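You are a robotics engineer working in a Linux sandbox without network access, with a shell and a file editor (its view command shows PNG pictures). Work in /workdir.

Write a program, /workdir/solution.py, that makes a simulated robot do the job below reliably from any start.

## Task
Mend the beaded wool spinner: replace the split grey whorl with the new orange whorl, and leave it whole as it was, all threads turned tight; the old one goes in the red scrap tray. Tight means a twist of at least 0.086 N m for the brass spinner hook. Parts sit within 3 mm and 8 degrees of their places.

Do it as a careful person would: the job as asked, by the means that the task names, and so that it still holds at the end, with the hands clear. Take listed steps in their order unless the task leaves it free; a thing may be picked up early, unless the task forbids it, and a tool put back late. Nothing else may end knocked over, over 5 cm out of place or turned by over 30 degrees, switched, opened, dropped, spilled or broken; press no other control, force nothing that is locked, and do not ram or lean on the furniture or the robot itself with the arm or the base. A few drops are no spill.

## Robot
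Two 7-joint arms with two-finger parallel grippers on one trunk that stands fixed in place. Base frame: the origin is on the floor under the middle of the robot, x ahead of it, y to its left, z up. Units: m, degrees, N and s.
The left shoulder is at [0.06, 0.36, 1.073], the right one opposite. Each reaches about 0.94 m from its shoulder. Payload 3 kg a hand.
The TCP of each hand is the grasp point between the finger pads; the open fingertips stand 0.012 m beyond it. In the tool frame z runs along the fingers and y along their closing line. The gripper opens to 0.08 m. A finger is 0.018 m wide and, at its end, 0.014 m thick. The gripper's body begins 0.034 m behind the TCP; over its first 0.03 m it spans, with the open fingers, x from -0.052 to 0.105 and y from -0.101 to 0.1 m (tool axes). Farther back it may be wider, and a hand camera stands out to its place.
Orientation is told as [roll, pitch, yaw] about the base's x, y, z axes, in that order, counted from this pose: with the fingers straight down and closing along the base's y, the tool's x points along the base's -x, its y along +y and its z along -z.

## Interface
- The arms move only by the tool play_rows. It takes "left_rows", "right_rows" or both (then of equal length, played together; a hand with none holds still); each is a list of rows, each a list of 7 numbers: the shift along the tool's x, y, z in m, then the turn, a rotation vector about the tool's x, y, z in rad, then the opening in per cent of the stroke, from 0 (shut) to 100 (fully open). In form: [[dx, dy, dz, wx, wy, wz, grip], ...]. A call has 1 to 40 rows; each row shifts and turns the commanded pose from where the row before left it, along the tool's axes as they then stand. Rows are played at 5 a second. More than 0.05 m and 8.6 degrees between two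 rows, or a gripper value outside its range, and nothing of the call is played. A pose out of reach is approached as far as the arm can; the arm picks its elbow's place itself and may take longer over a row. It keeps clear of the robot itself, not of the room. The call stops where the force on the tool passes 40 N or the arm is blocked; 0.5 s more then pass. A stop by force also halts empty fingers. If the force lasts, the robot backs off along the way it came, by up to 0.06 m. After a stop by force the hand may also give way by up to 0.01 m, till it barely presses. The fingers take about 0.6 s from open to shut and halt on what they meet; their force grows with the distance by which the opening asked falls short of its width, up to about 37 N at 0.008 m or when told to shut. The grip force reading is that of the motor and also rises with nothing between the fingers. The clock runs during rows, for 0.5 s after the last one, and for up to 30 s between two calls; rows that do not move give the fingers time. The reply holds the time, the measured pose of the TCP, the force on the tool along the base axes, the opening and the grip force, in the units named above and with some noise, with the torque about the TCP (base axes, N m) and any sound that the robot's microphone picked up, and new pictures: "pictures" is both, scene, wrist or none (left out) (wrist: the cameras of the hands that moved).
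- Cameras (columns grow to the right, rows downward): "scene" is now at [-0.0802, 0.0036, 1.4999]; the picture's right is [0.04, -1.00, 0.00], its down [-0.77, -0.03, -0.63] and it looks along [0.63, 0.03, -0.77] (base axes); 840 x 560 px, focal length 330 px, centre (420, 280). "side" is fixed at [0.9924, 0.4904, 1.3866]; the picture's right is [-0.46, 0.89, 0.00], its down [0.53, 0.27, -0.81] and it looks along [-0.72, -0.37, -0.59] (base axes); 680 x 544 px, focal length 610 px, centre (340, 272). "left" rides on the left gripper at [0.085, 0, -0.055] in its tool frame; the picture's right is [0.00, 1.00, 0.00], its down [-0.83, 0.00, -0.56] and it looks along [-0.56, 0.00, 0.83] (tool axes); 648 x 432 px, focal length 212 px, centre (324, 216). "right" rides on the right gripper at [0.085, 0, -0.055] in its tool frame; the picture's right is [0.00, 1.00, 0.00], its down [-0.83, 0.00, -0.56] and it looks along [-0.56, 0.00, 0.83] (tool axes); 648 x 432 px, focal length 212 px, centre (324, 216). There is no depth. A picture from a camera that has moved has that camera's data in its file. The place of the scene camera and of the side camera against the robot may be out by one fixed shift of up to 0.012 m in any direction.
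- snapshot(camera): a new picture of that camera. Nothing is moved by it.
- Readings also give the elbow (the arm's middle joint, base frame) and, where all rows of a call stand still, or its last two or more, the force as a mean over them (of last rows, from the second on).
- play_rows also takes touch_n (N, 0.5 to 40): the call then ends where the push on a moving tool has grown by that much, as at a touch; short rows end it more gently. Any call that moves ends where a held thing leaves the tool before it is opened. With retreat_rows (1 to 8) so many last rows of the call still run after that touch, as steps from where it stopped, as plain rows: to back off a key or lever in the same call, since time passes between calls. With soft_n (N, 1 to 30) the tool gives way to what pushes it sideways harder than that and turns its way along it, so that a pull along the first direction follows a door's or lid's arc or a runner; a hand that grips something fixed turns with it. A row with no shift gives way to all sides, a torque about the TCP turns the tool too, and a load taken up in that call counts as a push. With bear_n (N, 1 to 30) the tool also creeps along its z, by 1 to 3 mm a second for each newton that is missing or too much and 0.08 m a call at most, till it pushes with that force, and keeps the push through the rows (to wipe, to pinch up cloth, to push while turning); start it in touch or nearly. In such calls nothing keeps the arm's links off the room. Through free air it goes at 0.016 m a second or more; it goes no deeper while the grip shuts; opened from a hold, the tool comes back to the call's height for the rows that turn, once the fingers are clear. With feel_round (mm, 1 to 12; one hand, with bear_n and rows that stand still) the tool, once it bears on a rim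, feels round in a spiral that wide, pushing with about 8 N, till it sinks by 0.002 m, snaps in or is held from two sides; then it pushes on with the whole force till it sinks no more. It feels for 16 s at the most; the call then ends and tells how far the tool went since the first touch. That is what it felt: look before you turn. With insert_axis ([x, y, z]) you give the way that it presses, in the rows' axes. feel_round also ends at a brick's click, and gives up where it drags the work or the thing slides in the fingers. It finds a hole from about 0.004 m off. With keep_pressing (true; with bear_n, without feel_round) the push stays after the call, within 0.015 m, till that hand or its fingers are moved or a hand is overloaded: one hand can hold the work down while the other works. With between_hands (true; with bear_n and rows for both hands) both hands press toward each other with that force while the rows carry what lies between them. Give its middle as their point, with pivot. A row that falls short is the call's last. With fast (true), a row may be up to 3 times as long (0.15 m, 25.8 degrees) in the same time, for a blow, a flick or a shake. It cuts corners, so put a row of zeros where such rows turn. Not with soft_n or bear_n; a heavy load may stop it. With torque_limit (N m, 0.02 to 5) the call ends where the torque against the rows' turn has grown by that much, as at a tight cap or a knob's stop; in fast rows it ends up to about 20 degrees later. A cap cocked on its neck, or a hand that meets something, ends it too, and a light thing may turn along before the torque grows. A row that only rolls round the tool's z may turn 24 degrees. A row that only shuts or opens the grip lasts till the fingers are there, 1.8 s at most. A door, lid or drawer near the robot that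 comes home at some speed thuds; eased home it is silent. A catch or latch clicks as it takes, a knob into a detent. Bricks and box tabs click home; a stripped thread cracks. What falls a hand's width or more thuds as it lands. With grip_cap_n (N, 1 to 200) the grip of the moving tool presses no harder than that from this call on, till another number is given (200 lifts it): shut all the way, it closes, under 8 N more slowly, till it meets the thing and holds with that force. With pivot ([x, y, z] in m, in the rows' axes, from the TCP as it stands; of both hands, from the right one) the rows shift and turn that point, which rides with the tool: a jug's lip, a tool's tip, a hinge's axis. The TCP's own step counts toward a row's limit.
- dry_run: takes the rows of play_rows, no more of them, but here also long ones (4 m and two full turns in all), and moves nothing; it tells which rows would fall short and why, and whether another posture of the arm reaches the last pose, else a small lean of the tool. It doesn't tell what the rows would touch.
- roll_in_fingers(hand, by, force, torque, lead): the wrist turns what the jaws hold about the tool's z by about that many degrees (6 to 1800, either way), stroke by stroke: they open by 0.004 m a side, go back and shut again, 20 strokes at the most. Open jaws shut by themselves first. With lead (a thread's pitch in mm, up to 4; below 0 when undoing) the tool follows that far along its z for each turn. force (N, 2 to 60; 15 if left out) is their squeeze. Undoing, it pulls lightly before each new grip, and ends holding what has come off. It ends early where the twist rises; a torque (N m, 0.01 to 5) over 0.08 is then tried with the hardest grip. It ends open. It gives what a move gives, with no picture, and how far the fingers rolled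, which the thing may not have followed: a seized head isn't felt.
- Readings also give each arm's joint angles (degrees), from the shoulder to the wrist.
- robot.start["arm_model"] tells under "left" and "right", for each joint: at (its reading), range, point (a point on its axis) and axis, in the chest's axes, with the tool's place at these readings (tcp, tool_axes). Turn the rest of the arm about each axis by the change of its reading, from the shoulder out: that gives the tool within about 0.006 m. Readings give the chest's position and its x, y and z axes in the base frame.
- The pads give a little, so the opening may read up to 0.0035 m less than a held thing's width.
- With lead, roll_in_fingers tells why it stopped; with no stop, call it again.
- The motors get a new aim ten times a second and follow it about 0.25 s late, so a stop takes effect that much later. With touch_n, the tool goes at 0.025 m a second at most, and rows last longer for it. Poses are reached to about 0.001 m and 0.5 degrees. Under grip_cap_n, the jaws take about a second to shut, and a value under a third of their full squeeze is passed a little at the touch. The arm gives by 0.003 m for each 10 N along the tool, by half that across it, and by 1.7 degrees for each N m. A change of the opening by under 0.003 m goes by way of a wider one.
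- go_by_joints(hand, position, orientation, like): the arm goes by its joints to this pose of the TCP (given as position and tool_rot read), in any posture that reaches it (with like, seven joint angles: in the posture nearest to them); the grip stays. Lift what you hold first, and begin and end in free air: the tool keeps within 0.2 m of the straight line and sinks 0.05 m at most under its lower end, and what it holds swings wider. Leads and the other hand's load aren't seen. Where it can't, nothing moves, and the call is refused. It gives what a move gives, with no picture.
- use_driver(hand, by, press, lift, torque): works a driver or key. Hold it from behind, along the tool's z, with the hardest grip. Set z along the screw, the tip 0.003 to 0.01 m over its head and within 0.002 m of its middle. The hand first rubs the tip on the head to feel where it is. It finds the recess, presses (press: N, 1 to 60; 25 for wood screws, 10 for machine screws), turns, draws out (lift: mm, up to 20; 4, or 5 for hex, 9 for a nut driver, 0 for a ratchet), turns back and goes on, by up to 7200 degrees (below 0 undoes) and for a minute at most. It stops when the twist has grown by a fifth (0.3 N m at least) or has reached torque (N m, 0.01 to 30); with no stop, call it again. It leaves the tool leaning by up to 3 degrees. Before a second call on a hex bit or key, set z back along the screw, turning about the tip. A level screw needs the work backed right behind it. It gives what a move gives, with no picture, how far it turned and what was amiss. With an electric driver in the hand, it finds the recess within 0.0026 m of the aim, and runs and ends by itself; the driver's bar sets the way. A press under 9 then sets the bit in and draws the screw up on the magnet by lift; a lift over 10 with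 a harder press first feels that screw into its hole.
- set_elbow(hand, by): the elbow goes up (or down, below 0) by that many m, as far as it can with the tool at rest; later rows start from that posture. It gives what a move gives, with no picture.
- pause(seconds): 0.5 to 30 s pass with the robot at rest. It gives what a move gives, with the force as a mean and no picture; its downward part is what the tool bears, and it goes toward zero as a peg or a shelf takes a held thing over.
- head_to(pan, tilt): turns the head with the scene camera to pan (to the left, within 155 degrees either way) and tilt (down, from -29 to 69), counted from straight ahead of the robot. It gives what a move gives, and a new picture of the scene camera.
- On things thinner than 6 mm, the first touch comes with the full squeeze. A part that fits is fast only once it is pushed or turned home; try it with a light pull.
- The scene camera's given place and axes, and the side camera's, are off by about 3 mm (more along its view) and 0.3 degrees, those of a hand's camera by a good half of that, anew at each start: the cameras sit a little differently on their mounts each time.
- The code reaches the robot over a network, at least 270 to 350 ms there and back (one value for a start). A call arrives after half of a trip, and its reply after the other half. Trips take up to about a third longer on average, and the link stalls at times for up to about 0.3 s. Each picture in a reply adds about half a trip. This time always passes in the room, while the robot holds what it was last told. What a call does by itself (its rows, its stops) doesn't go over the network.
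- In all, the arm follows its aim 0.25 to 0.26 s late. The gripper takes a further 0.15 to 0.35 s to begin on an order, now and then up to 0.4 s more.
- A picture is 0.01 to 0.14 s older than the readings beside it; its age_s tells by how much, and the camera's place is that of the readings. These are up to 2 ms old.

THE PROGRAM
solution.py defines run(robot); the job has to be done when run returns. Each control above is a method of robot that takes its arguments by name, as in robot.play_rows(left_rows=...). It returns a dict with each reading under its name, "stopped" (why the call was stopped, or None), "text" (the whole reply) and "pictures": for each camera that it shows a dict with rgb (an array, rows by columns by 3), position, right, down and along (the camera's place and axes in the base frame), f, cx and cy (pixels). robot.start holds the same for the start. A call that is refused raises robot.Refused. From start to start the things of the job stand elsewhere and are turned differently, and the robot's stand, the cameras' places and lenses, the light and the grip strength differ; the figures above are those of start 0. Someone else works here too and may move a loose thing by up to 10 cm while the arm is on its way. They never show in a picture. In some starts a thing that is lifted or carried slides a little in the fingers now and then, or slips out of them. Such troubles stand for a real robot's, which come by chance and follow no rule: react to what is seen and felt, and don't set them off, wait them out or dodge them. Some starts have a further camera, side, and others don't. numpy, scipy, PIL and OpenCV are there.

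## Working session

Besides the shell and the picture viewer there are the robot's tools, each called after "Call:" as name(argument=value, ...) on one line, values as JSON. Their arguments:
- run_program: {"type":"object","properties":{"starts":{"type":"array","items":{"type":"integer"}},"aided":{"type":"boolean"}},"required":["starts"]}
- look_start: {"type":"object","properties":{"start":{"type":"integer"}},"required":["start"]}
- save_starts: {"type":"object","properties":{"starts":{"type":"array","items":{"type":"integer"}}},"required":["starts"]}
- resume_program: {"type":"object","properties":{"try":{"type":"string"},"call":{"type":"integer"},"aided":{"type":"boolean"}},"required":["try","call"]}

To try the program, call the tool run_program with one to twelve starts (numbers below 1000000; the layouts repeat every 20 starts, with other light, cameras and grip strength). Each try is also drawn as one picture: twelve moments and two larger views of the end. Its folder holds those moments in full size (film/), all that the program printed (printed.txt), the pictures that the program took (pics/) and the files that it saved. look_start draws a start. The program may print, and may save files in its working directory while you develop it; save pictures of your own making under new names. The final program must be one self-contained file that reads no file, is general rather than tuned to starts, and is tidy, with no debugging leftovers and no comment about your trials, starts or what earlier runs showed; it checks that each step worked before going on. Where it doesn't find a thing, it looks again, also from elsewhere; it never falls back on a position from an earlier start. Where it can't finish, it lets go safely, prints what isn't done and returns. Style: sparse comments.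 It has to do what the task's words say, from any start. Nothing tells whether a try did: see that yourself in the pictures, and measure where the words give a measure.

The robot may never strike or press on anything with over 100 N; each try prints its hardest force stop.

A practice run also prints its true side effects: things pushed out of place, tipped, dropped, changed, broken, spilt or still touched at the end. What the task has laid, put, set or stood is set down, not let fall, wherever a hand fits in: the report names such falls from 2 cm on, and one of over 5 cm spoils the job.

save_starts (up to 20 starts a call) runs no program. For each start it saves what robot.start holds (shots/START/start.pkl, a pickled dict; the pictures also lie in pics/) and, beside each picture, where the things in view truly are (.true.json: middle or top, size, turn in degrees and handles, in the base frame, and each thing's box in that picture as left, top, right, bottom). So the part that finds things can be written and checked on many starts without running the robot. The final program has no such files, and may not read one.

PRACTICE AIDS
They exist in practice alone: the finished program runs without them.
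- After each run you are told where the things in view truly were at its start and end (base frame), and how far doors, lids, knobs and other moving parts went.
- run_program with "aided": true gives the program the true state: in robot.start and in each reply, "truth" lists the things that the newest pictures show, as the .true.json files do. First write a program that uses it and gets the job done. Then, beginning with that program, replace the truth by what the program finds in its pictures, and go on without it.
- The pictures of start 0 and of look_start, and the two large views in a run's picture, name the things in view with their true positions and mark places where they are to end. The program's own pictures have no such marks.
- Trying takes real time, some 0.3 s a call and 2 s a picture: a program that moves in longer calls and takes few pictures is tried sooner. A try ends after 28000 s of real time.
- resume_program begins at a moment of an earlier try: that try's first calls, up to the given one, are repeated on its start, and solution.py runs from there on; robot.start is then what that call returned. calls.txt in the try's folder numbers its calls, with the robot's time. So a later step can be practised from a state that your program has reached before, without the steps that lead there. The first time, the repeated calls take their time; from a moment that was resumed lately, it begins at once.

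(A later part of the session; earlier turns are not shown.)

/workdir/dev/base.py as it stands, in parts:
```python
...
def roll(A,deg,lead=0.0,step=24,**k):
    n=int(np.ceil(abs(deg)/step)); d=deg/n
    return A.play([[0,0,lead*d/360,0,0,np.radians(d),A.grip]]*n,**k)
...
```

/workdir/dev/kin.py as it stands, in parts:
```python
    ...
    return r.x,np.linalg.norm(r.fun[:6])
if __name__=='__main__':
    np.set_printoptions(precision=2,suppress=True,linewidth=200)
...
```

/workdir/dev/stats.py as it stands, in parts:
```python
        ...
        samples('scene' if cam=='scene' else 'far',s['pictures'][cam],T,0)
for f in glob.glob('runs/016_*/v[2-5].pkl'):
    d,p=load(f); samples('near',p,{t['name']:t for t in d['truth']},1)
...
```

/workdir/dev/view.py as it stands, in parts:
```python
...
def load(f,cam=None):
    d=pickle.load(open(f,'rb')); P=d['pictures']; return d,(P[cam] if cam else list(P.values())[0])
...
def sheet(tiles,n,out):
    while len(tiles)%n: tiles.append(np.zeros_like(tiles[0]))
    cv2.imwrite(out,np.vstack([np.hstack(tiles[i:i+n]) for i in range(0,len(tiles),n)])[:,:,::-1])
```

```bash
cd /workdir; cat > dev/vis.py <<'E'
import cv2
import numpy as np
from scipy.optimize import least_squares
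from scipy.spatial.transform import Rotation

MM = 0.001
UP = np.array([0.0, 0.0, 1.0])

def lathe(profile):
    a = np.linspace(0, 2 * np.pi, 64, endpoint=False)
    return MM * np.array([[r * np.cos(t), r * np.sin(t), z] for r, z in profile for t in a])

BEAD = [(np.sqrt(9.5 ** 2 - (z - 7) ** 2), z) for z in np.linspace(0, 14, 11)]
WHORL = [(24, 0), (26.2, 1.2), (27, 3), (27, 11), (26.2, 12.8), (24, 14)]
HOOK = [(8.4, 0), (9, 0.7), (9, 12), (2.5, 17)]
SHAPE = dict(pink=lathe(BEAD), purple=lathe(BEAD), grey=lathe(WHORL), orange=lathe(WHORL), hook=lathe(HOOK))

class View:
    def __init__(self, picture, fix=None):
        self.rgb = picture['rgb'].astype(np.float32)
        self.f = picture['f']
        self.centre = np.array([picture['cx'], picture['cy']]) - 0.5
        self.given = np.array(picture['position'], float), np.array([picture[k] for k in ('right', 'down', 'along')], float)
        self.correct(np.zeros(6) if fix is None else fix)
        hsv = cv2.cvtColor(self.rgb / 255, cv2.COLOR_RGB2HSV)
        self.hue, self.sat, self.val = (hsv[..., 0] + 180) % 360 - 180, hsv[..., 1], hsv[..., 2]

    def correct(self, fix):
        position, axes = self.given
        self.position = position + fix[:3] @ axes
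        self.axes = Rotation.from_rotvec(fix[3:]).as_matrix() @ axes

    def project(self, points):
        q = (np.asarray(points) - self.position) @ self.axes.T
        return self.centre + self.f * q[..., :2] / np.maximum(q[..., 2:], 1e-3)

    def on_level(self, pixel, z):
        ray = np.append((np.asarray(pixel) - self.centre) / self.f, 1) @ self.axes
        return self.position + ray * (z - self.position[2]) / ray[2]

    def sample(self, image, pixels):
        p = pixels.astype(np.float32)
        return cv2.remap(image, p[..., 0], p[..., 1], cv2.INTER_LINEAR, borderMode=cv2.BORDER_REPLICATE)

    def hull(self, points):
        return cv2.convexHull(self.project(points).astype(np.float32))

    def outline(self, points, n=72):
        pixels = self.project(points)
        k = cv2.convexHull(pixels.astype(np.float32), returnPoints=False)[:, 0]
        k = np.append(k, k[0])
        run = np.r_[0, np.cumsum(np.linalg.norm(np.diff(pixels[k], axis=0), axis=1))]
        at = np.linspace(0, run[-1], n, endpoint=False)
        rim = np.stack([np.interp(at, run, points[k, i]) for i in range(3)], 1)
        uv = self.project(rim)
        d = np.roll(uv, -1, 0) - np.roll(uv, 1, 0)
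        normal = np.stack([d[:, 1], -d[:, 0]], 1) / np.linalg.norm(d, axis=1, keepdims=True)
        return rim, uv, normal * np.sign(np.sum((uv - uv.mean(0)) * normal))

    def edges(self, uv, normal, reach):
        t = np.arange(-reach - 1, reach + 1.01, 0.25)
        line = self.sample(self.rgb, uv[:, None] + t[None, :, None] * normal[:, None])
        step = np.linalg.norm(line[:, 6:] - line[:, :-6], axis=2)
        t = t[3:-3]
        k = np.argmax(step * np.exp(-0.5 * (t / reach) ** 2), 1)
        near = np.abs(t - t[k][:, None]) <= 1.0
        peak = np.max(step * near, 1)
        w = np.clip(step - 0.6 * peak[:, None], 0, None) * near + 1e-9
        offset = (w * t).sum(1) / w.sum(1)
        return offset, peak * (np.abs(offset) < reach - 0.3)
E
cat > dev/t1.py <<'E'
import sys,glob; sys.path.insert(0,'dev')
from vis import *; import view, pickle
np.set_printoptions(suppress=True,precision=2,linewidth=200)
LEV=dict(grey=0,purple=14*MM,pink=28*MM,hook=42*MM)
def measure(v,base,reach,names):
    out=[]; order=['hook','pink','purple','grey']
    for i,n in enumerate(order):
        if n not in names: continue
        rim,uv,nm=v.outline(SHAPE[n]+base+LEV[n]*UP)
        ok=(uv[:,1]<372)&(uv[:,1]>4)
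        for m in order[:i]:
            h=v.hull(SHAPE[m]+base+LEV[m]*UP); ok&=np.array([cv2.pointPolygonTest(h,(float(a),float(b)),True)<-2.5 for a,b in uv])
        off,st=v.edges(uv,nm,reach); ok&=st>12
        out.append((n,rim[ok]-base,(uv+off[:,None]*nm)[ok],nm[ok],st[ok]))
    return out
def calib(V,base,names,show=None):
    x=np.r_[base,np.zeros(6),np.zeros(4)]
    for reach in (7,4,2.5,2,2):
        M=[]
        for v in V: v.correct(x[3:9]); M.append(measure(v,x[:3],reach,names))
        def res(y):
            r=[]
            for v,ms in zip(V,M):
                v.correct(y[3:9])
                for n,rim,e,nm,st in ms: r.append(np.sum((v.project(rim+y[:3])-e)*nm,1)+y[9+list(LEV).index(n)])
            return np.r_[np.concatenate(r),y[3:6]/0.003*.5,y[6:9]/0.003*.5,y[9:]*.3]
        s=least_squares(res,x,loss='cauchy',f_scale=max(0.3,reach/5),x_scale=np.r_[[1e-3]*9,[1]*4]); x=s.x
    return x,s,M
if __name__=='__main__':
  for d in sorted(glob.glob('runs/016_*')):
    D=[view.load(f'{d}/v{k}.pkl') for k in range(9)]
    c=np.array([t for t in D[3][0]['truth'] if 'pink' in t['name']][0]['centre'])-[0,0,0.035]
    for names,ks in ((('pink','purple'),range(1,9)),(('pink','purple','grey','hook'),range(1,9)),(('pink','purple'),(1,2,3,4,5))):
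        V=[View(D[k][1]) for k in ks if k!=6]
        x,s,M=calib(V,c,names)
        ax=V[0].given[1]
        Rt=np.array([[0,1,0],[-.83,0,-.56],[-.56,0,.83]])
        print(d[-7:],len(names),len(V),'base',(x[:3]-c)*1e3,'cam(tool)',x[3:6]@Rt*1e3,np.degrees(x[6:9]),'bias',x[9:],'med',np.median(np.abs(s.fun)).round(2))
        if len(names)==4 and d.endswith('t4'):
            T=[]
            for v,ms in list(zip(V,M))[1:]:
                v.correct(x[3:9]); u=v.project(x[:3]+0.03*UP); o=np.round(u-[55,55]).astype(int)
                im=cv2.resize(v.rgb[o[1]:o[1]+110,o[0]:o[0]+110].astype(np.uint8),None,fx=5,fy=5,interpolation=cv2.INTER_CUBIC)
                for n,rim,e,nm,st in ms:
                    for p in v.project(rim+x[:3]): cv2.circle(im,tuple(np.round((p-o+.5)*5-.5).astype(int).tolist()),1,(0,255,0),-1)
                    for p in e: cv2.circle(im,tuple(np.round((p-o+.5)*5-.5).astype(int).tolist()),1,(255,0,0),-1)
                T.append(im)
            view.sheet(T,3,'pics/v.png')
E
time python3 dev/t1.py
```

```text
_start0 2 7 base [0.26 0.26 0.18] cam(tool) [-2.27 -0.18  1.85] [-0.02  0.16  0.04] bias [ 0.   -0.51  0.03  0.  ] med 0.19
_start0 4 7 base [ 0.28  0.21 -1.09] cam(tool) [-1.48 -0.5   2.04] [-0.    0.01  0.01] bias [ 0.39 -0.44  0.04 -0.64] med 0.26
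_start0 2 5 base [ 0.27  0.27 -0.57] cam(tool) [-2.53 -0.4   2.72] [-0.08  0.06  0.04] bias [ 0.   -0.54  0.01  0.  ] med 0.18
start12 2 7 base [  0.21   0.59 -30.77] cam(tool) [-33.76   0.07  45.28] [-9.51  0.01  1.49] bias [-0.    0.67 -0.2   0.  ] med 0.47
start12 4 7 base [ 0.37  0.38 -1.44] cam(tool) [-1.96 -0.04  2.62] [ 0.09  0.02 -0.09] bias [ 0.21 -0.35  0.07 -0.56] med 0.27
start12 2 5 base [ 0.88  1.11 -7.41] cam(tool) [0.97 0.43 0.4 ] [-0.03  0.07  0.05] bias [-0.    0.19  0.12  0.  ] med 0.5
start15 2 7 base [-0.36 -0.13  0.92] cam(tool) [-1.91 -0.85 -0.4 ] [0.07 0.27 0.13] bias [-0.   -0.54 -0.12  0.  ] med 0.21
start15 4 7 base [-0.32 -0.15 -1.51] cam(tool) [ 0.46 -1.27  0.47] [ 0.48  0.05 -0.04] bias [ 0.43 -0.39  0.05 -0.58] med 0.27
start15 2 5 base [-0.53  0.21 47.05] cam(tool) [-38.65  -3.92 -25.77] [-9.73 -1.53 -0.01] bias [ 0.   -0.52 -1.7   0.  ] med 0.51
start18 2 7 base [-0.1   0.32 -0.58] cam(tool) [ 0.9  -0.63  0.29] [-0.04 -0.74  0.48] bias [-0.   -0.38  0.04  0.  ] med 0.15
start18 4 7 base [-0.09  0.28 -2.26] cam(tool) [3.17 0.32 0.7 ] [ 0.43 -0.37  0.05] bias [ 0.49 -0.29  0.11 -0.59] med 0.28
start18 2 5 base [-0.09  0.38 -1.25] cam(tool) [-3.47 -0.05  3.33] [-0.83 -0.55 -0.02] bias [ 0.   -0.9  -0.48  0.  ] med 0.16
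start19 2 7 base [ 0.15  0.19 -0.37] cam(tool) [ 2.4   1.5  -2.53] [-0.01  0.16 -0.  ] bias [-0.   -0.5  -0.09  0.  ] med 0.2
start19 4 7 base [ 0.19  0.17 -0.88] cam(tool) [ 2.81  1.21 -3.06] [-0.15  0.06  0.09] bias [ 0.03 -0.32  0.02 -0.67] med 0.29
start19 2 5 base [0.14 0.19 0.03] cam(tool) [-1.06  1.22 -1.51] [-0.73  0.06  0.04] bias [ 0.   -0.81 -0.54  0.  ] med 0.2
_start4 2 7 base [-0.79 -0.02 -0.06] cam(tool) [-0.39  1.47  0.53] [0.12 0.27 0.16] bias [-0.   -0.24  0.22  0.  ] med 0.18
_start4 4 7 base [-0.77 -0.08 -2.07] cam(tool) [1.56 1.04 1.12] [0.47 0.04 0.11] bias [ 0.58 -0.23  0.26 -0.58] med 0.28
_start4 2 5 base [-0.78 -0.    4.64] cam(tool) [-3.88  1.13 -2.15] [-0.46  0.13  0.04] bias [ 0.   -0.74 -0.24  0.  ] med 0.17
_start7 2 7 base [ 0.75  0.3  -2.25] cam(tool) [ 1.33 -0.09  0.9 ] [-0.06 -0.15 -0.03] bias [-0.   -0.54 -0.15  0.  ] med 0.18
_start7 4 7 base [ 0.82  0.34 -2.32] cam(tool) [ 4.8  -0.37 -0.59] [ 0.66 -0.27 -0.14] bias [ 0.37 -0.29  0.14 -0.46] med 0.3
_start7 2 5 base [ 0.75  0.3  -1.02] cam(tool) [ 1.15 -0.03 -0.35] [-0.12 -0.12 -0.05] bias [ 0.   -0.56 -0.14  0.  ] med 0.19
_start8 2 7 base [ 1.11  0.1  -0.52] cam(tool) [-1.37  1.04  2.73] [0.09 0.12 0.02] bias [ 0.   -0.15  0.08  0.  ] med 0.18
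_start8 4 7 base [ 1.17  0.08 -1.46] cam(tool) [-0.39  1.08  2.89] [ 0.27  0.12 -0.  ] bias [ 0.28 -0.17  0.06 -0.58] med 0.27
_start8 2 5 base [ 1.12  0.11 -1.93] cam(tool) [-2.46  0.85  4.92] [-0.07  0.03  0.01] bias [-0.   -0.29 -0.04  0.  ] med 0.18
real	0m7.095s
user	0m10.126s
sys	0m0.195s
```

View /workdir/pics/v.png

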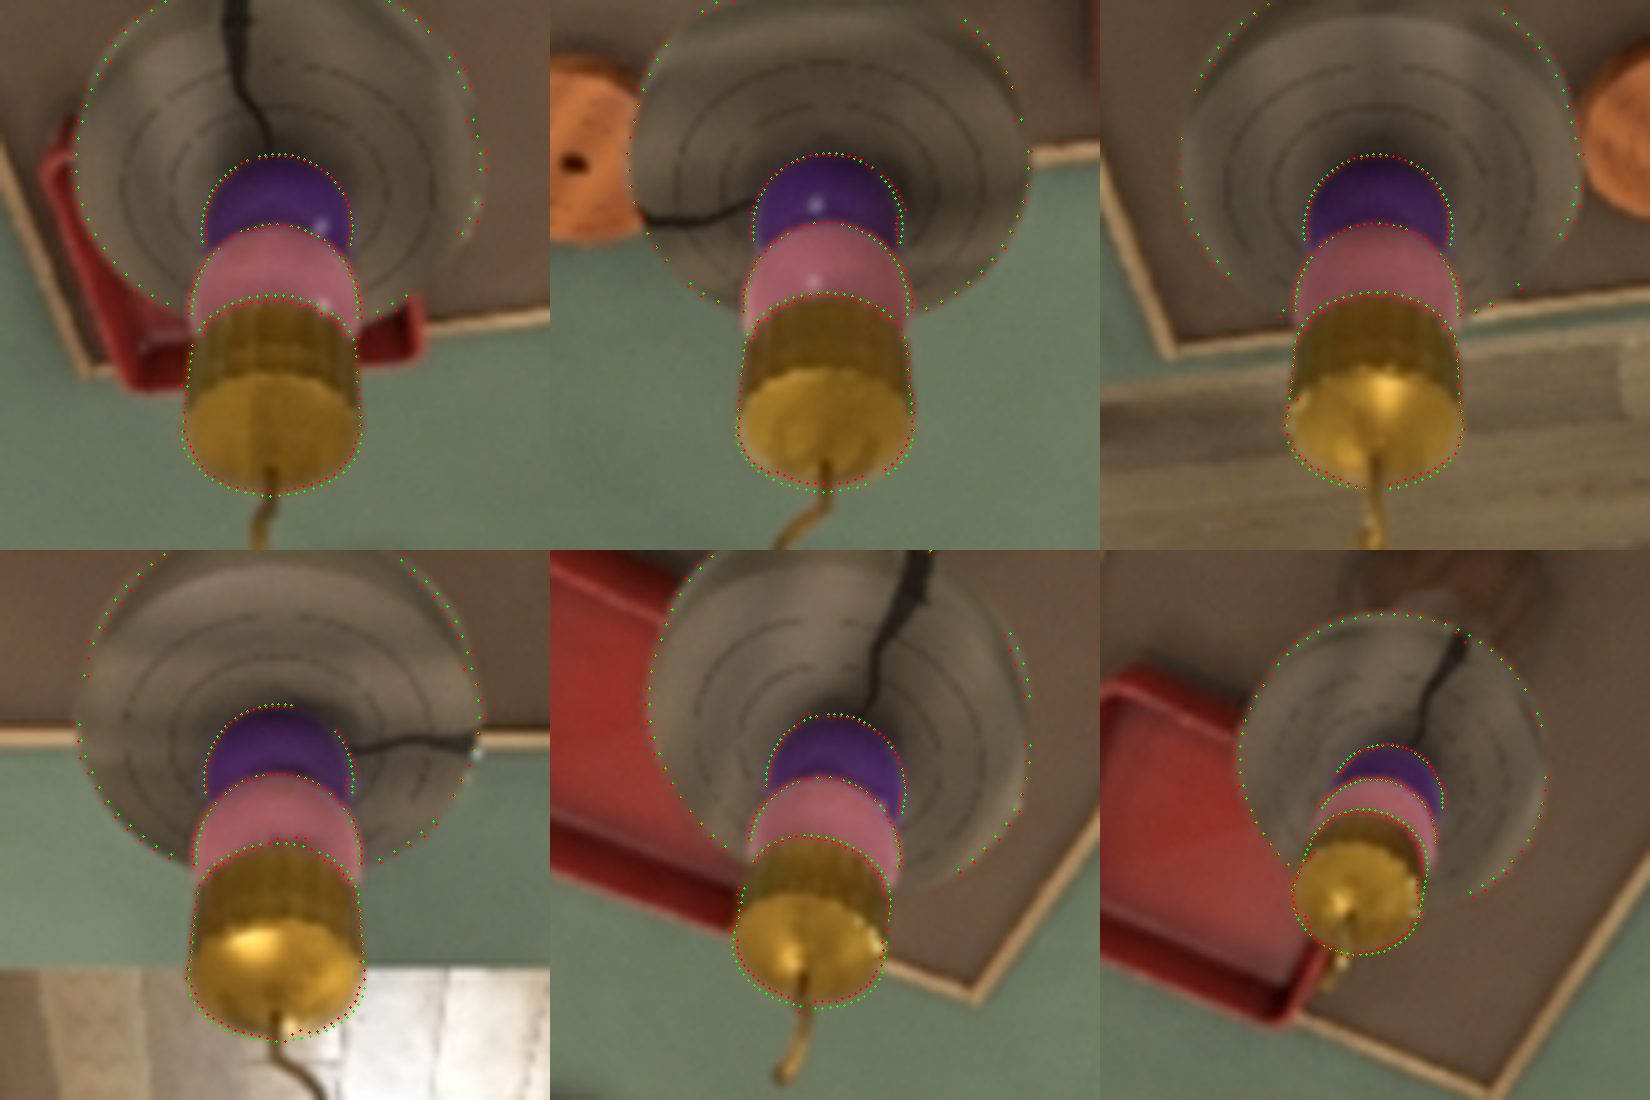

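```bash
cd /workdir; ls; ls dev runs; cat dev/base.py
```

```text
dev
mont.py
pics
runs
shots
solution.py
start0
summ.py
dev:
base.py
e1.py
e10.py
e11.py
e12.py
e13.py
e14.py
e15.py
e2.py
e3.py
e4.py
e5.py
e6.py
e7.py
e8.py
e9.py
kin.py
stats.py
t1.py
view.py
vis.py

runs:
002_start0
003_start0
004_start0
005_start0
006_start0
007_start0
008_start0
009_start0
010_start0
011_start0
012_start0
013_start0
014_start0
015_start0
016_start0
016_start12
016_start15
016_start18
016_start19
016_start4
016_start7
016_start8
import numpy as np, cv2, pickle
from scipy.spatial.transform import Rotation as Rot
DOWN = np.diag([-1.0, 1.0, -1.0])
def rpy(r): return Rot.from_euler('xyz', r, degrees=True).as_matrix() @ DOWN
def ori(yaw, pitch=0.0):
    return Rot.from_euler('z', yaw, degrees=True).as_matrix() @ Rot.from_euler('y', pitch, degrees=True).as_matrix() @ DOWN
class Arm:
    def __init__(s, W, name): s.W=W; s.n=name; s.grip=min(100,W.last[name+'_gripper_width']/0.0008); s.sync()
    def sync(s): s.cp=s.p; s.cR=s.R
    @property
    def p(s): return np.array(s.W.last[s.n+'_position'])
    @property
    def R(s): return rpy(s.W.last[s.n+'_tool_rot'])
    def rd(s,k): return s.W.last[s.n+'_'+k]
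    def rows(s,p,R=None,step=0.04,ang=8.0):
        R0=s.cR; p0=s.cp; R=R0 if R is None else R
        d=np.array(p)-p0; w=Rot.from_matrix(R0.T@R).as_rotvec()
        n=int(max(1,np.ceil(np.linalg.norm(d)/step),np.ceil(np.degrees(np.linalg.norm(w))/ang)))
        return [[*((R0@Rot.from_rotvec(w*i/n).as_matrix()).T@d/n),*(w/n),s.grip] for i in range(n)]
    def play(s,rows,**k):
        for i in range(0,len(rows),40):
            r=s.W.call('play_rows',**{s.n+'_rows':[[float(x) for x in q] for q in rows[i:i+40]]},**k)
            if r['stopped'] or 'bear_n' in k or 'soft_n' in k: s.sync(); break
            for q in rows[i:i+40]:
                s.cp=s.cp+s.cR@np.array(q[:3]); s.cR=s.cR@Rot.from_rotvec(q[3:6]).as_matrix()
        return r
    def go(s,p,R=None,step=0.04,ang=8.0,**k): return s.play(s.rows(p,R,step,ang),**k)
    def jaw(s,w,**k):
        s.grip=float(np.clip(w/0.0008,0,100)); return s.play([[0]*6+[s.grip]],**k)
    def still(s,n=2,**k): return s.play([[0]*6+[s.grip]]*n,**k)
    def show(s,tag=''):
        print(tag,s.n,'t',s.W.last['time'],'p',s.rd('position'),'rot',s.rd('tool_rot'),'F',s.rd('contact_force'),'M',s.rd('moment'),'w',s.rd('gripper_width'),'gf',s.rd('finger_force'),'stop',s.W.last['stopped'])
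class World:
    def __init__(s,robot): s.r=robot; s.last=dict(robot.start); s.log=[]; s.L=Arm(s,'left'); s.R=Arm(s,'right')
    def call(s,name,**k):
        r=getattr(s.r,name)(**k); s.last.update(r); return r
    def truth(s):
        return {t['name']:t for t in s.last.get('truth',[])}
    def snap(s,cam,tag):
        r=s.call('snapshot',camera=cam)
        pickle.dump({k:v for k,v in s.last.items()},open(f'{tag}.pkl','wb'))
        return r['pictures'][cam]
def extra(r):
    return [l for l in r['text'].split('\n') if not l.startswith(('left_','right_','chest','head','time'))]

def brief(W,names=('hook','pink','purple','grey','orange','shaft')):
    print('   ',' | '.join(f"{k} {t.get('centre')} y{t.get('yaw')} t{t.get('tilt')}" for n,t in W.truth().items() for k in names if k in n))
def exact(A,p,R=None,n=2,**k):
    A.go(p,R,**k)
    R=A.cR if R is None else R
    for i in range(n):
        e=np.array(p)-A.p
        if np.linalg.norm(e)<0.0003: break
        A.go(A.cp+e)
np.set_printoptions(suppress=True,linewidth=200)
def roll(A,deg,lead=0.0,step=24,**k):
    n=int(np.ceil(abs(deg)/step)); d=deg/n
    return A.play([[0,0,lead*d/360,0,0,np.radians(d),A.grip]]*n,**k)
def xt(r): return [l[:150] for l in extra(r) if 'joints allow' not in l]
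```

```bash
cd /workdir; cat dev/vis.py dev/t1.py dev/view.py dev/kin.py; cat dev/e15.py
```

```text
import cv2
import numpy as np
from scipy.optimize import least_squares
from scipy.spatial.transform import Rotation

MM = 0.001
UP = np.array([0.0, 0.0, 1.0])

def lathe(profile):
    a = np.linspace(0, 2 * np.pi, 64, endpoint=False)
    return MM * np.array([[r * np.cos(t), r * np.sin(t), z] for r, z in profile for t in a])

BEAD = [(np.sqrt(9.5 ** 2 - (z - 7) ** 2), z) for z in np.linspace(0, 14, 11)]
WHORL = [(24, 0), (26.2, 1.2), (27, 3), (27, 11), (26.2, 12.8), (24, 14)]
HOOK = [(8.4, 0), (9, 0.7), (9, 12), (2.5, 17)]
SHAPE = dict(pink=lathe(BEAD), purple=lathe(BEAD), grey=lathe(WHORL), orange=lathe(WHORL), hook=lathe(HOOK))

class View:
    def __init__(self, picture, fix=None):
        self.rgb = picture['rgb'].astype(np.float32)
        self.f = picture['f']
        self.centre = np.array([picture['cx'], picture['cy']]) - 0.5
        self.given = np.array(picture['position'], float), np.array([picture[k] for k in ('right', 'down', 'along')], float)
        self.correct(np.zeros(6) if fix is None else fix)
        hsv = cv2.cvtColor(self.rgb / 255, cv2.COLOR_RGB2HSV)
        self.hue, self.sat, self.val = (hsv[..., 0] + 180) % 360 - 180, hsv[..., 1], hsv[..., 2]

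    def correct(self, fix):
        position, axes = self.given
        self.position = position + fix[:3] @ axes
        self.axes = Rotation.from_rotvec(fix[3:]).as_matrix() @ axes

    def project(self, points):
        q = (np.asarray(points) - self.position) @ self.axes.T
        return self.centre + self.f * q[..., :2] / np.maximum(q[..., 2:], 1e-3)

    def on_level(self, pixel, z):
        ray = np.append((np.asarray(pixel) - self.centre) / self.f, 1) @ self.axes
        return self.position + ray * (z - self.position[2]) / ray[2]

    def sample(self, image, pixels):
        p = pixels.astype(np.float32)
        return cv2.remap(image, p[..., 0], p[..., 1], cv2.INTER_LINEAR, borderMode=cv2.BORDER_REPLICATE)

    def hull(self, points):
        return cv2.convexHull(self.project(points).astype(np.float32))

    def outline(self, points, n=72):
        pixels = self.project(points)
        k = cv2.convexHull(pixels.astype(np.float32), returnPoints=False)[:, 0]
        k = np.append(k, k[0])
        run = np.r_[0, np.cumsum(np.linalg.norm(np.diff(pixels[k], axis=0), axis=1))]
        at = np.linspace(0, run[-1], n, endpoint=False)
        rim = np.stack([np.interp(at, run, points[k, i]) for i in range(3)], 1)
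        uv = self.project(rim)
        d = np.roll(uv, -1, 0) - np.roll(uv, 1, 0)
        normal = np.stack([d[:, 1], -d[:, 0]], 1) / np.linalg.norm(d, axis=1, keepdims=True)
        return rim, uv, normal * np.sign(np.sum((uv - uv.mean(0)) * normal))

    def edges(self, uv, normal, reach):
        t = np.arange(-reach - 1, reach + 1.01, 0.25)
        line = self.sample(self.rgb, uv[:, None] + t[None, :, None] * normal[:, None])
        step = np.linalg.norm(line[:, 6:] - line[:, :-6], axis=2)
        t = t[3:-3]
        k = np.argmax(step * np.exp(-0.5 * (t / reach) ** 2), 1)
        near = np.abs(t - t[k][:, None]) <= 1.0
        peak = np.max(step * near, 1)
        w = np.clip(step - 0.6 * peak[:, None], 0, None) * near + 1e-9
        offset = (w * t).sum(1) / w.sum(1)
        return offset, peak * (np.abs(offset) < reach - 0.3)
import sys,glob; sys.path.insert(0,'dev')
from vis import *; import view, pickle
np.set_printoptions(suppress=True,precision=2,linewidth=200)
LEV=dict(grey=0,purple=14*MM,pink=28*MM,hook=42*MM)
def measure(v,base,reach,names):
    out=[]; order=['hook','pink','purple','grey']
    for i,n in enumerate(order):
        if n not in names: continue
        rim,uv,nm=v.outline(SHAPE[n]+base+LEV[n]*UP)
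        ok=(uv[:,1]<372)&(uv[:,1]>4)
        for m in order[:i]:
            h=v.hull(SHAPE[m]+base+LEV[m]*UP); ok&=np.array([cv2.pointPolygonTest(h,(float(a),float(b)),True)<-2.5 for a,b in uv])
        off,st=v.edges(uv,nm,reach); ok&=st>12
        out.append((n,rim[ok]-base,(uv+off[:,None]*nm)[ok],nm[ok],st[ok]))
    return out
def calib(V,base,names,show=None):
    x=np.r_[base,np.zeros(6),np.zeros(4)]
    for reach in (7,4,2.5,2,2):
        M=[]
        for v in V: v.correct(x[3:9]); M.append(measure(v,x[:3],reach,names))
        def res(y):
            r=[]
            for v,ms in zip(V,M):
                v.correct(y[3:9])
                for n,rim,e,nm,st in ms: r.append(np.sum((v.project(rim+y[:3])-e)*nm,1)+y[9+list(LEV).index(n)])
            return np.r_[np.concatenate(r),y[3:6]/0.003*.5,y[6:9]/0.003*.5,y[9:]*.3]
        s=least_squares(res,x,loss='cauchy',f_scale=max(0.3,reach/5),x_scale=np.r_[[1e-3]*9,[1]*4]); x=s.x
    return x,s,M
if __name__=='__main__':
  for d in sorted(glob.glob('runs/016_*')):
    D=[view.load(f'{d}/v{k}.pkl') for k in range(9)]
    c=np.array([t for t in D[3][0]['truth'] if 'pink' in t['name']][0]['centre'])-[0,0,0.035]
    for names,ks in ((('pink','purple'),range(1,9)),(('pink','purple','grey','hook'),range(1,9)),(('pink','purple'),(1,2,3,4,5))):
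        V=[View(D[k][1]) for k in ks if k!=6]
        x,s,M=calib(V,c,names)
        ax=V[0].given[1]
        Rt=np.array([[0,1,0],[-.83,0,-.56],[-.56,0,.83]])
        print(d[-7:],len(names),len(V),'base',(x[:3]-c)*1e3,'cam(tool)',x[3:6]@Rt*1e3,np.degrees(x[6:9]),'bias',x[9:],'med',np.median(np.abs(s.fun)).round(2))
        if len(names)==4 and d.endswith('t4'):
            T=[]
            for v,ms in list(zip(V,M))[1:]:
                v.correct(x[3:9]); u=v.project(x[:3]+0.03*UP); o=np.round(u-[55,55]).astype(int)
                im=cv2.resize(v.rgb[o[1]:o[1]+110,o[0]:o[0]+110].astype(np.uint8),None,fx=5,fy=5,interpolation=cv2.INTER_CUBIC)
                for n,rim,e,nm,st in ms:
                    for p in v.project(rim+x[:3]): cv2.circle(im,tuple(np.round((p-o+.5)*5-.5).astype(int).tolist()),1,(0,255,0),-1)
                    for p in e: cv2.circle(im,tuple(np.round((p-o+.5)*5-.5).astype(int).tolist()),1,(255,0,0),-1)
                T.append(im)
            view.sheet(T,3,'pics/v.png')
import sys,pickle,cv2,numpy as np
def load(f,cam=None):
    d=pickle.load(open(f,'rb')); P=d['pictures']; return d,(P[cam] if cam else list(P.values())[0])
def crop(p,c,s,z):
    im=cv2.getRectSubPix(p['rgb'],s,c); return cv2.resize(im,None,fx=z,fy=z,interpolation=cv2.INTER_CUBIC)
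def proj(p,X):
    d=np.asarray(X)-p['position']; z=d@p['along']
    return np.stack([p['cx']+p['f']*(d@p['right'])/z,p['cy']+p['f']*(d@p['down'])/z],-1)
def sheet(tiles,n,out):
    while len(tiles)%n: tiles.append(np.zeros_like(tiles[0]))
    cv2.imwrite(out,np.vstack([np.hstack(tiles[i:i+n]) for i in range(0,len(tiles),n)])[:,:,::-1])
import numpy as np, pickle
from scipy.spatial.transform import Rotation as Rot
from scipy.optimize import least_squares
DOWN = np.diag([-1.0, 1.0, -1.0])
def ori(yaw, pitch=0.0):
    return Rot.from_euler('z', yaw, degrees=True).as_matrix() @ Rot.from_euler('y', pitch, degrees=True).as_matrix() @ DOWN
S=pickle.load(open('/workdir/shots/0/start.pkl','rb'))
def rod(a,t):
    K=np.array([[0,-a[2],a[1]],[a[2],0,-a[0]],[-a[1],a[0],0]]); return np.eye(3)+np.sin(t)*K+(1-np.cos(t))*K@K
def fk(side,q):
    m=S['arm_model'][side]; R=np.eye(3); t=np.array([0,0,1.073]); pts=[]
    for i in range(7):
        a=np.array(m['axis'][i]); p=np.array(m['point'][i]); pts.append(R@p+t)
        Q=rod(a/np.linalg.norm(a),np.radians(q[i]-m['at'][i])); t=t+R@(p-Q@p); R=R@Q
    return R@m['tcp']+t, R@np.array(m['tool_axes']).T, np.array(pts)
def ik(side,p,R,q0,w=0.0005):
    rg=np.array(S['arm_model'][side]['range']); mid=rg.mean(1); half=(rg[:,1]-rg[:,0])/2
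    def res(q):
        a,B,_=fk(side,q)
        return np.r_[(a-p)*10,Rot.from_matrix(R.T@B).as_rotvec()*3,w*20*((q-mid)/half)**3]
    r=least_squares(res,np.clip(q0,rg[:,0]+1,rg[:,1]-1),bounds=(rg[:,0],rg[:,1]),max_nfev=60)
    return r.x,np.linalg.norm(r.fun[:6])
if __name__=='__main__':
    np.set_printoptions(precision=2,suppress=True,linewidth=200)
    rng=np.random.default_rng(0)
    for side,phis in (('right',[45,70,90,110,135]),('left',[-45,-70,-90,-110,-135])):
        rg=np.array(S['arm_model'][side]['range'])
        for c in ([0.532,0.112],[0.747,-0.045],[0.567,0.006]):
            for phi in phis:
                best=None
                for k in range(8):
                    q0=np.array(S['arm_model'][side]['at'])+rng.normal(size=7)*[20,20,20,20,80,30,90]
                    q,e=ik(side,np.r_[c,0.82],ori(phi+180,90),q0)
                    if e<0.01:
                        mg=np.min(np.minimum(q-rg[:,0],rg[:,1]-q)); P=fk(side,q)[2]
                        if P[4][2]>0.82 and (best is None or mg>best[0]): best=(mg,q,P)
                print(side,c,phi,None if best is None else (round(best[0]),best[1].round(),best[2][3],best[2][4]))
def run(robot):
    W=World(robot); A=W.L; B=W.R
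    T=W.truth(); c=np.array(T['pink spinner bead']['centre'])
    B.go([0.35,-0.33,1.15])
    az=np.degrees(np.arctan2(c[1]-0.36,c[0]-0.06))
    u=np.array([np.cos(np.radians(az)),np.sin(np.radians(az)),0])
    k=0
    def shot(p,R):
        nonlocal k
        r=A.go(p,R); 
        if xt(r): print(k,xt(r))
        W.snap('left','v%d'%k); k+=1
    shot(c+[0,0,0.16]-0.04*u,ori(az))
    shot(c+[0,0,0.08],ori(az+70))
    shot(c+[0,0,0.035],ori(az+70))
    shot(c+[0,0,0.035],ori(az-20))
    shot(c+[0,0,0.035],ori(az-110))
    shot(c+[0,0,0.035],ori(az-190))
    shot(c+[0,0,0.16]-0.04*u,ori(az-190))
    A.go(c+[0,0,0.10],ori(az))
    shot(c+[0,0,0.05],ori(az,-20))
    shot(c+[0,0,0.04]-0.01*u,ori(az,25))
    A.go(c+[0,0,0.15],ori(az))
    for n in ('new orange whorl','red scrap tray inside'):
        t=T.get(n)
        if t:
            p=np.array(t.get('centre',t.get('top'))); p[2]=0.762
            rows=A.rows(p,None,step=1)
            r=robot.dry_run(left_rows=[[float(x) for x in q] for q in rows]); print(n,np.hypot(p[0]-0.06,p[1]-0.36).round(3),r['text'][:300],[q for q in r if not q.startswith(('left_','right_'))])
```

View /workdir/start0/pics/000_scene.png

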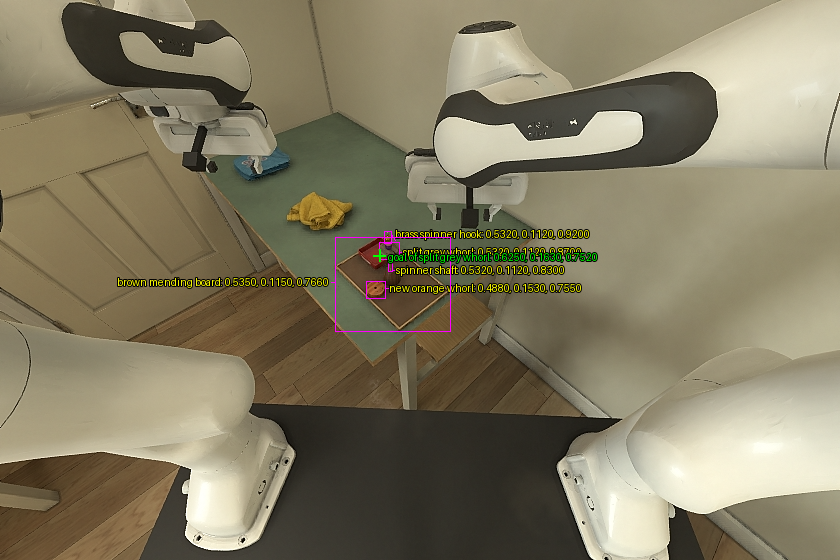

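```bash
cd /workdir; cat > dev/s1.py <<'E'
import sys; sys.path.insert(0,'dev')
import view,numpy as np,cv2
T=[]
for k in (0,1,2,3,6,7):
    d,p=view.load(f'runs/016_start4/v{k}.pkl'); T.append(p['rgb'])
view.sheet(T,2,'pics/v.png')
for t in d['truth']: print(t)
print([k for k in d])
E
python dev/s1.py
```

```text
{'name': 'new orange whorl', 'centre': [0.557, -0.097, 0.756], 'size': [0.054, 0.054, 0.014], 'yaw': -91.0, 'tilt': 3, 'foot_top_z': [0.747, 0.765]}
{'name': 'purple spinner bead', 'centre': [0.567, 0.006, 0.884], 'size': [0.019, 0.019, 0.014], 'yaw': -135.0, 'tilt': 0, 'foot_top_z': [0.877, 0.891]}
{'name': 'pink spinner bead', 'centre': [0.567, 0.006, 0.898], 'size': [0.019, 0.019, 0.014], 'yaw': -135.0, 'tilt': 0, 'foot_top_z': [0.891, 0.905]}
{'name': 'brass spinner hook', 'centre': [0.567, 0.006, 0.92], 'size': [0.018, 0.018, 0.03], 'yaw': -135.0, 'tilt': 0, 'foot_top_z': [0.905, 0.935]}
{'name': 'split grey whorl', 'centre': [0.567, 0.006, 0.87], 'size': [0.054, 0.054, 0.014], 'yaw': -135.0, 'tilt': 0, 'foot_top_z': [0.863, 0.877]}
{'name': 'red scrap tray inside', 'top': [0.66, 0.057, 0.752], 'size': [0.082, 0.082], 'yaw': -135.0}
{'name': 'spinner shaft', 'centre': [0.567, 0.006, 0.83], 'size': [0.02, 0.02, 0.164], 'yaw': -135.0, 'tilt': 0, 'foot_top_z': [0.748, 0.912]}
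{'name': 'brown mending board', 'centre': [0.571, 0.009, 0.766], 'size': [0.3, 0.19, 0.052], 'yaw': -135.0, 'tilt': 0, 'foot_top_z': [0.74, 0.792]}
{'name': 'red scrap tray', 'centre': [0.66, 0.057, 0.759], 'size': [0.09, 0.09, 0.022], 'yaw': -135.0, 'tilt': 0, 'foot_top_z': [0.748, 0.77]}
['stopped', 'text', 'time', 'left_position', 'left_tool_rot', 'left_contact_force', 'left_moment', 'left_gripper_width', 'left_finger_force', 'left_joint angles', 'left_elbow', 'right_position', 'right_tool_rot', 'right_contact_force', 'right_moment', 'right_gripper_width', 'right_finger_force', 'right_joint angles', 'right_elbow', 'chest position', 'chest axes', 'head pan, tilt', 'truth', 'pictures', 'arm_model', "right joints allow a turn about the tool's z of", "left joints allow a turn about the tool's z of", 'taken', 'left hand out of reach, approached as far as the arm can']
```

View /workdir/pics/v.png

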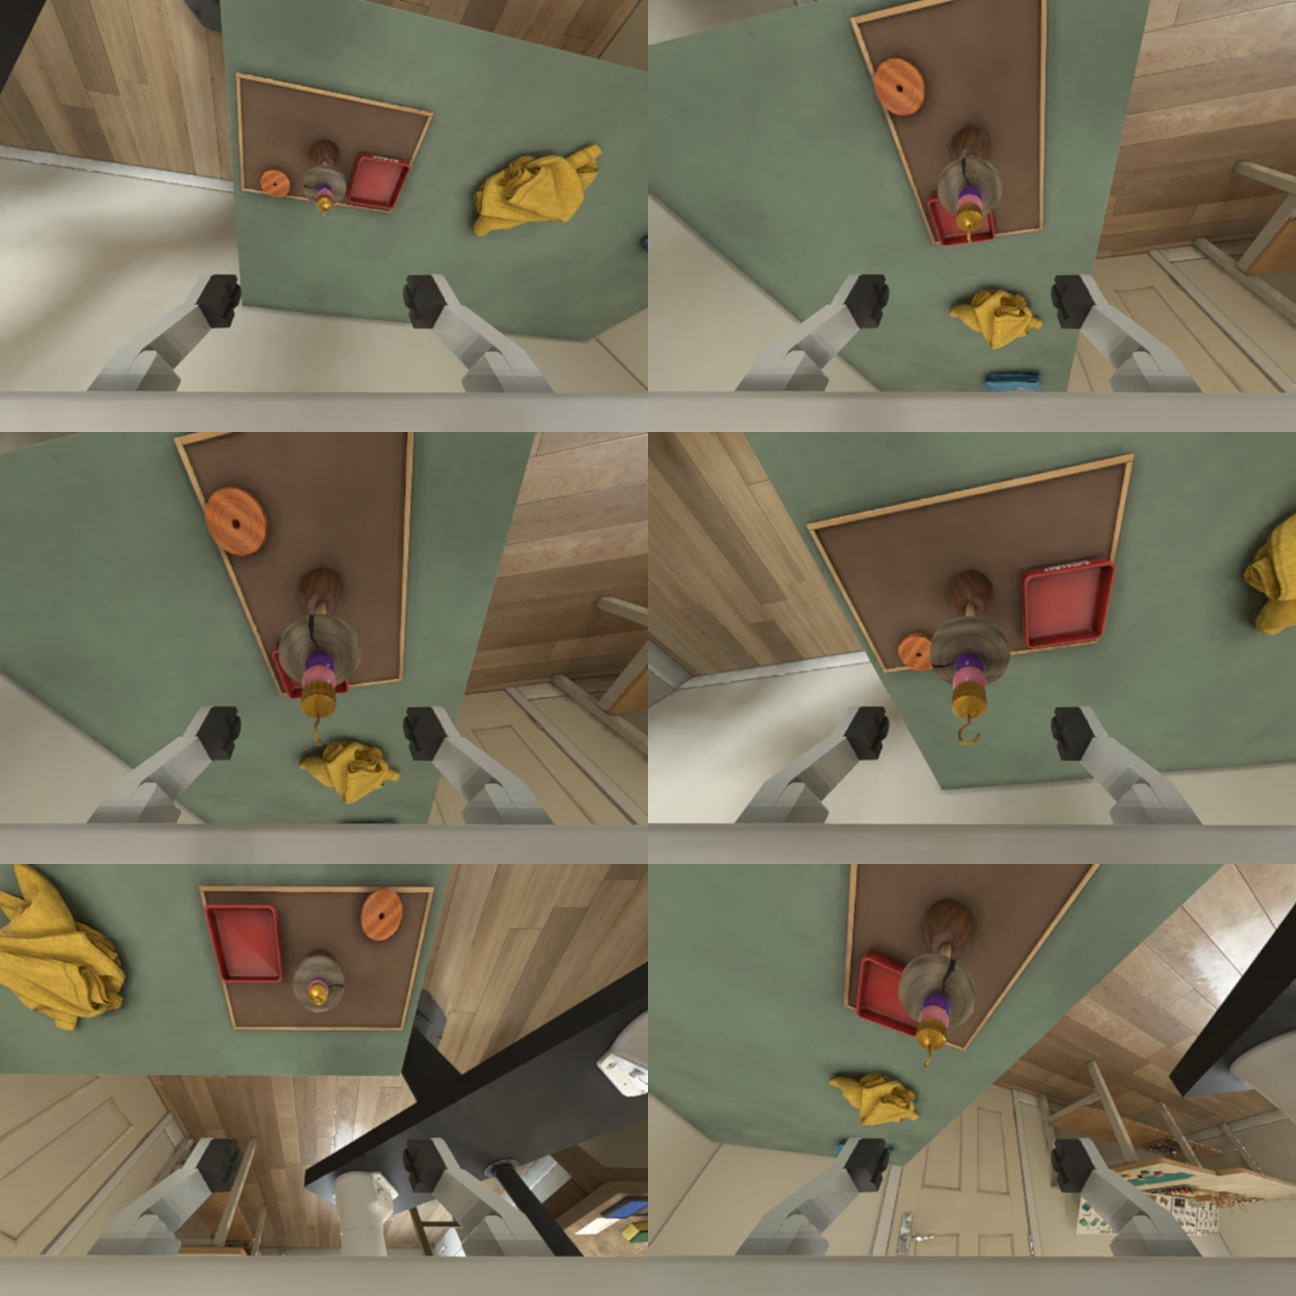

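```bash
cd /workdir; cat > dev/s2.py <<'E'
import json,glob,numpy as np,pickle
for s in range(20):
    T={}
    for f in glob.glob(f'shots/{s}/pics/*.true.json'):
        j=json.load(open(f)); L=j if isinstance(j,list) else j.get('things',j)
        for t in L: T[t['name']]=t
    S=pickle.load(open(f'shots/{s}/start.pkl','rb'))
    c=np.array(T['pink spinner bead']['centre']); o=np.array(T['new orange whorl']['centre']); t=np.array(T['red scrap tray']['centre'])
    d=lambda p,y: np.hypot(p[0]-.06,p[1]-y)
    print(s,c,T['purple spinner bead']['centre'][2],'o',np.round(o-c,3)[:2],'t',np.round(t-c,3)[:2],T['red scrap tray']['yaw'],'L',np.round([d(p,.36) for p in (c,o,t)],2),'R',np.round([d(p,-.36) for p in (c,o,t)],2),S['left_position'],S['right_position'],len(S['pictures']))
m=S['arm_model']['left']
for k in m: print(k,m[k])
E
python dev/s2.py; ls runs/012_start0
```

```text
calls.txt
film
film.png
g0.pkl
h0.pkl
p7.pkl
p8.pkl
pics
printed.txt
solution.py
u0.pkl
u1.pkl
u2.pkl
u3.pkl
u4.pkl
u5.pkl
u6.pkl
u7.pkl
u8.pkl
u9.pklTraceback (most recent call last):
  File "/workdir/dev/s2.py", line 8, in <module>
    c=np.array(T['pink spinner bead']['centre']); o=np.array(T['new orange whorl']['centre']); t=np.array(T['red scrap tray']['centre'])
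                                                                                                          ~^^^^^^^^^^^^^^^^^^
KeyError: 'red scrap tray'
```

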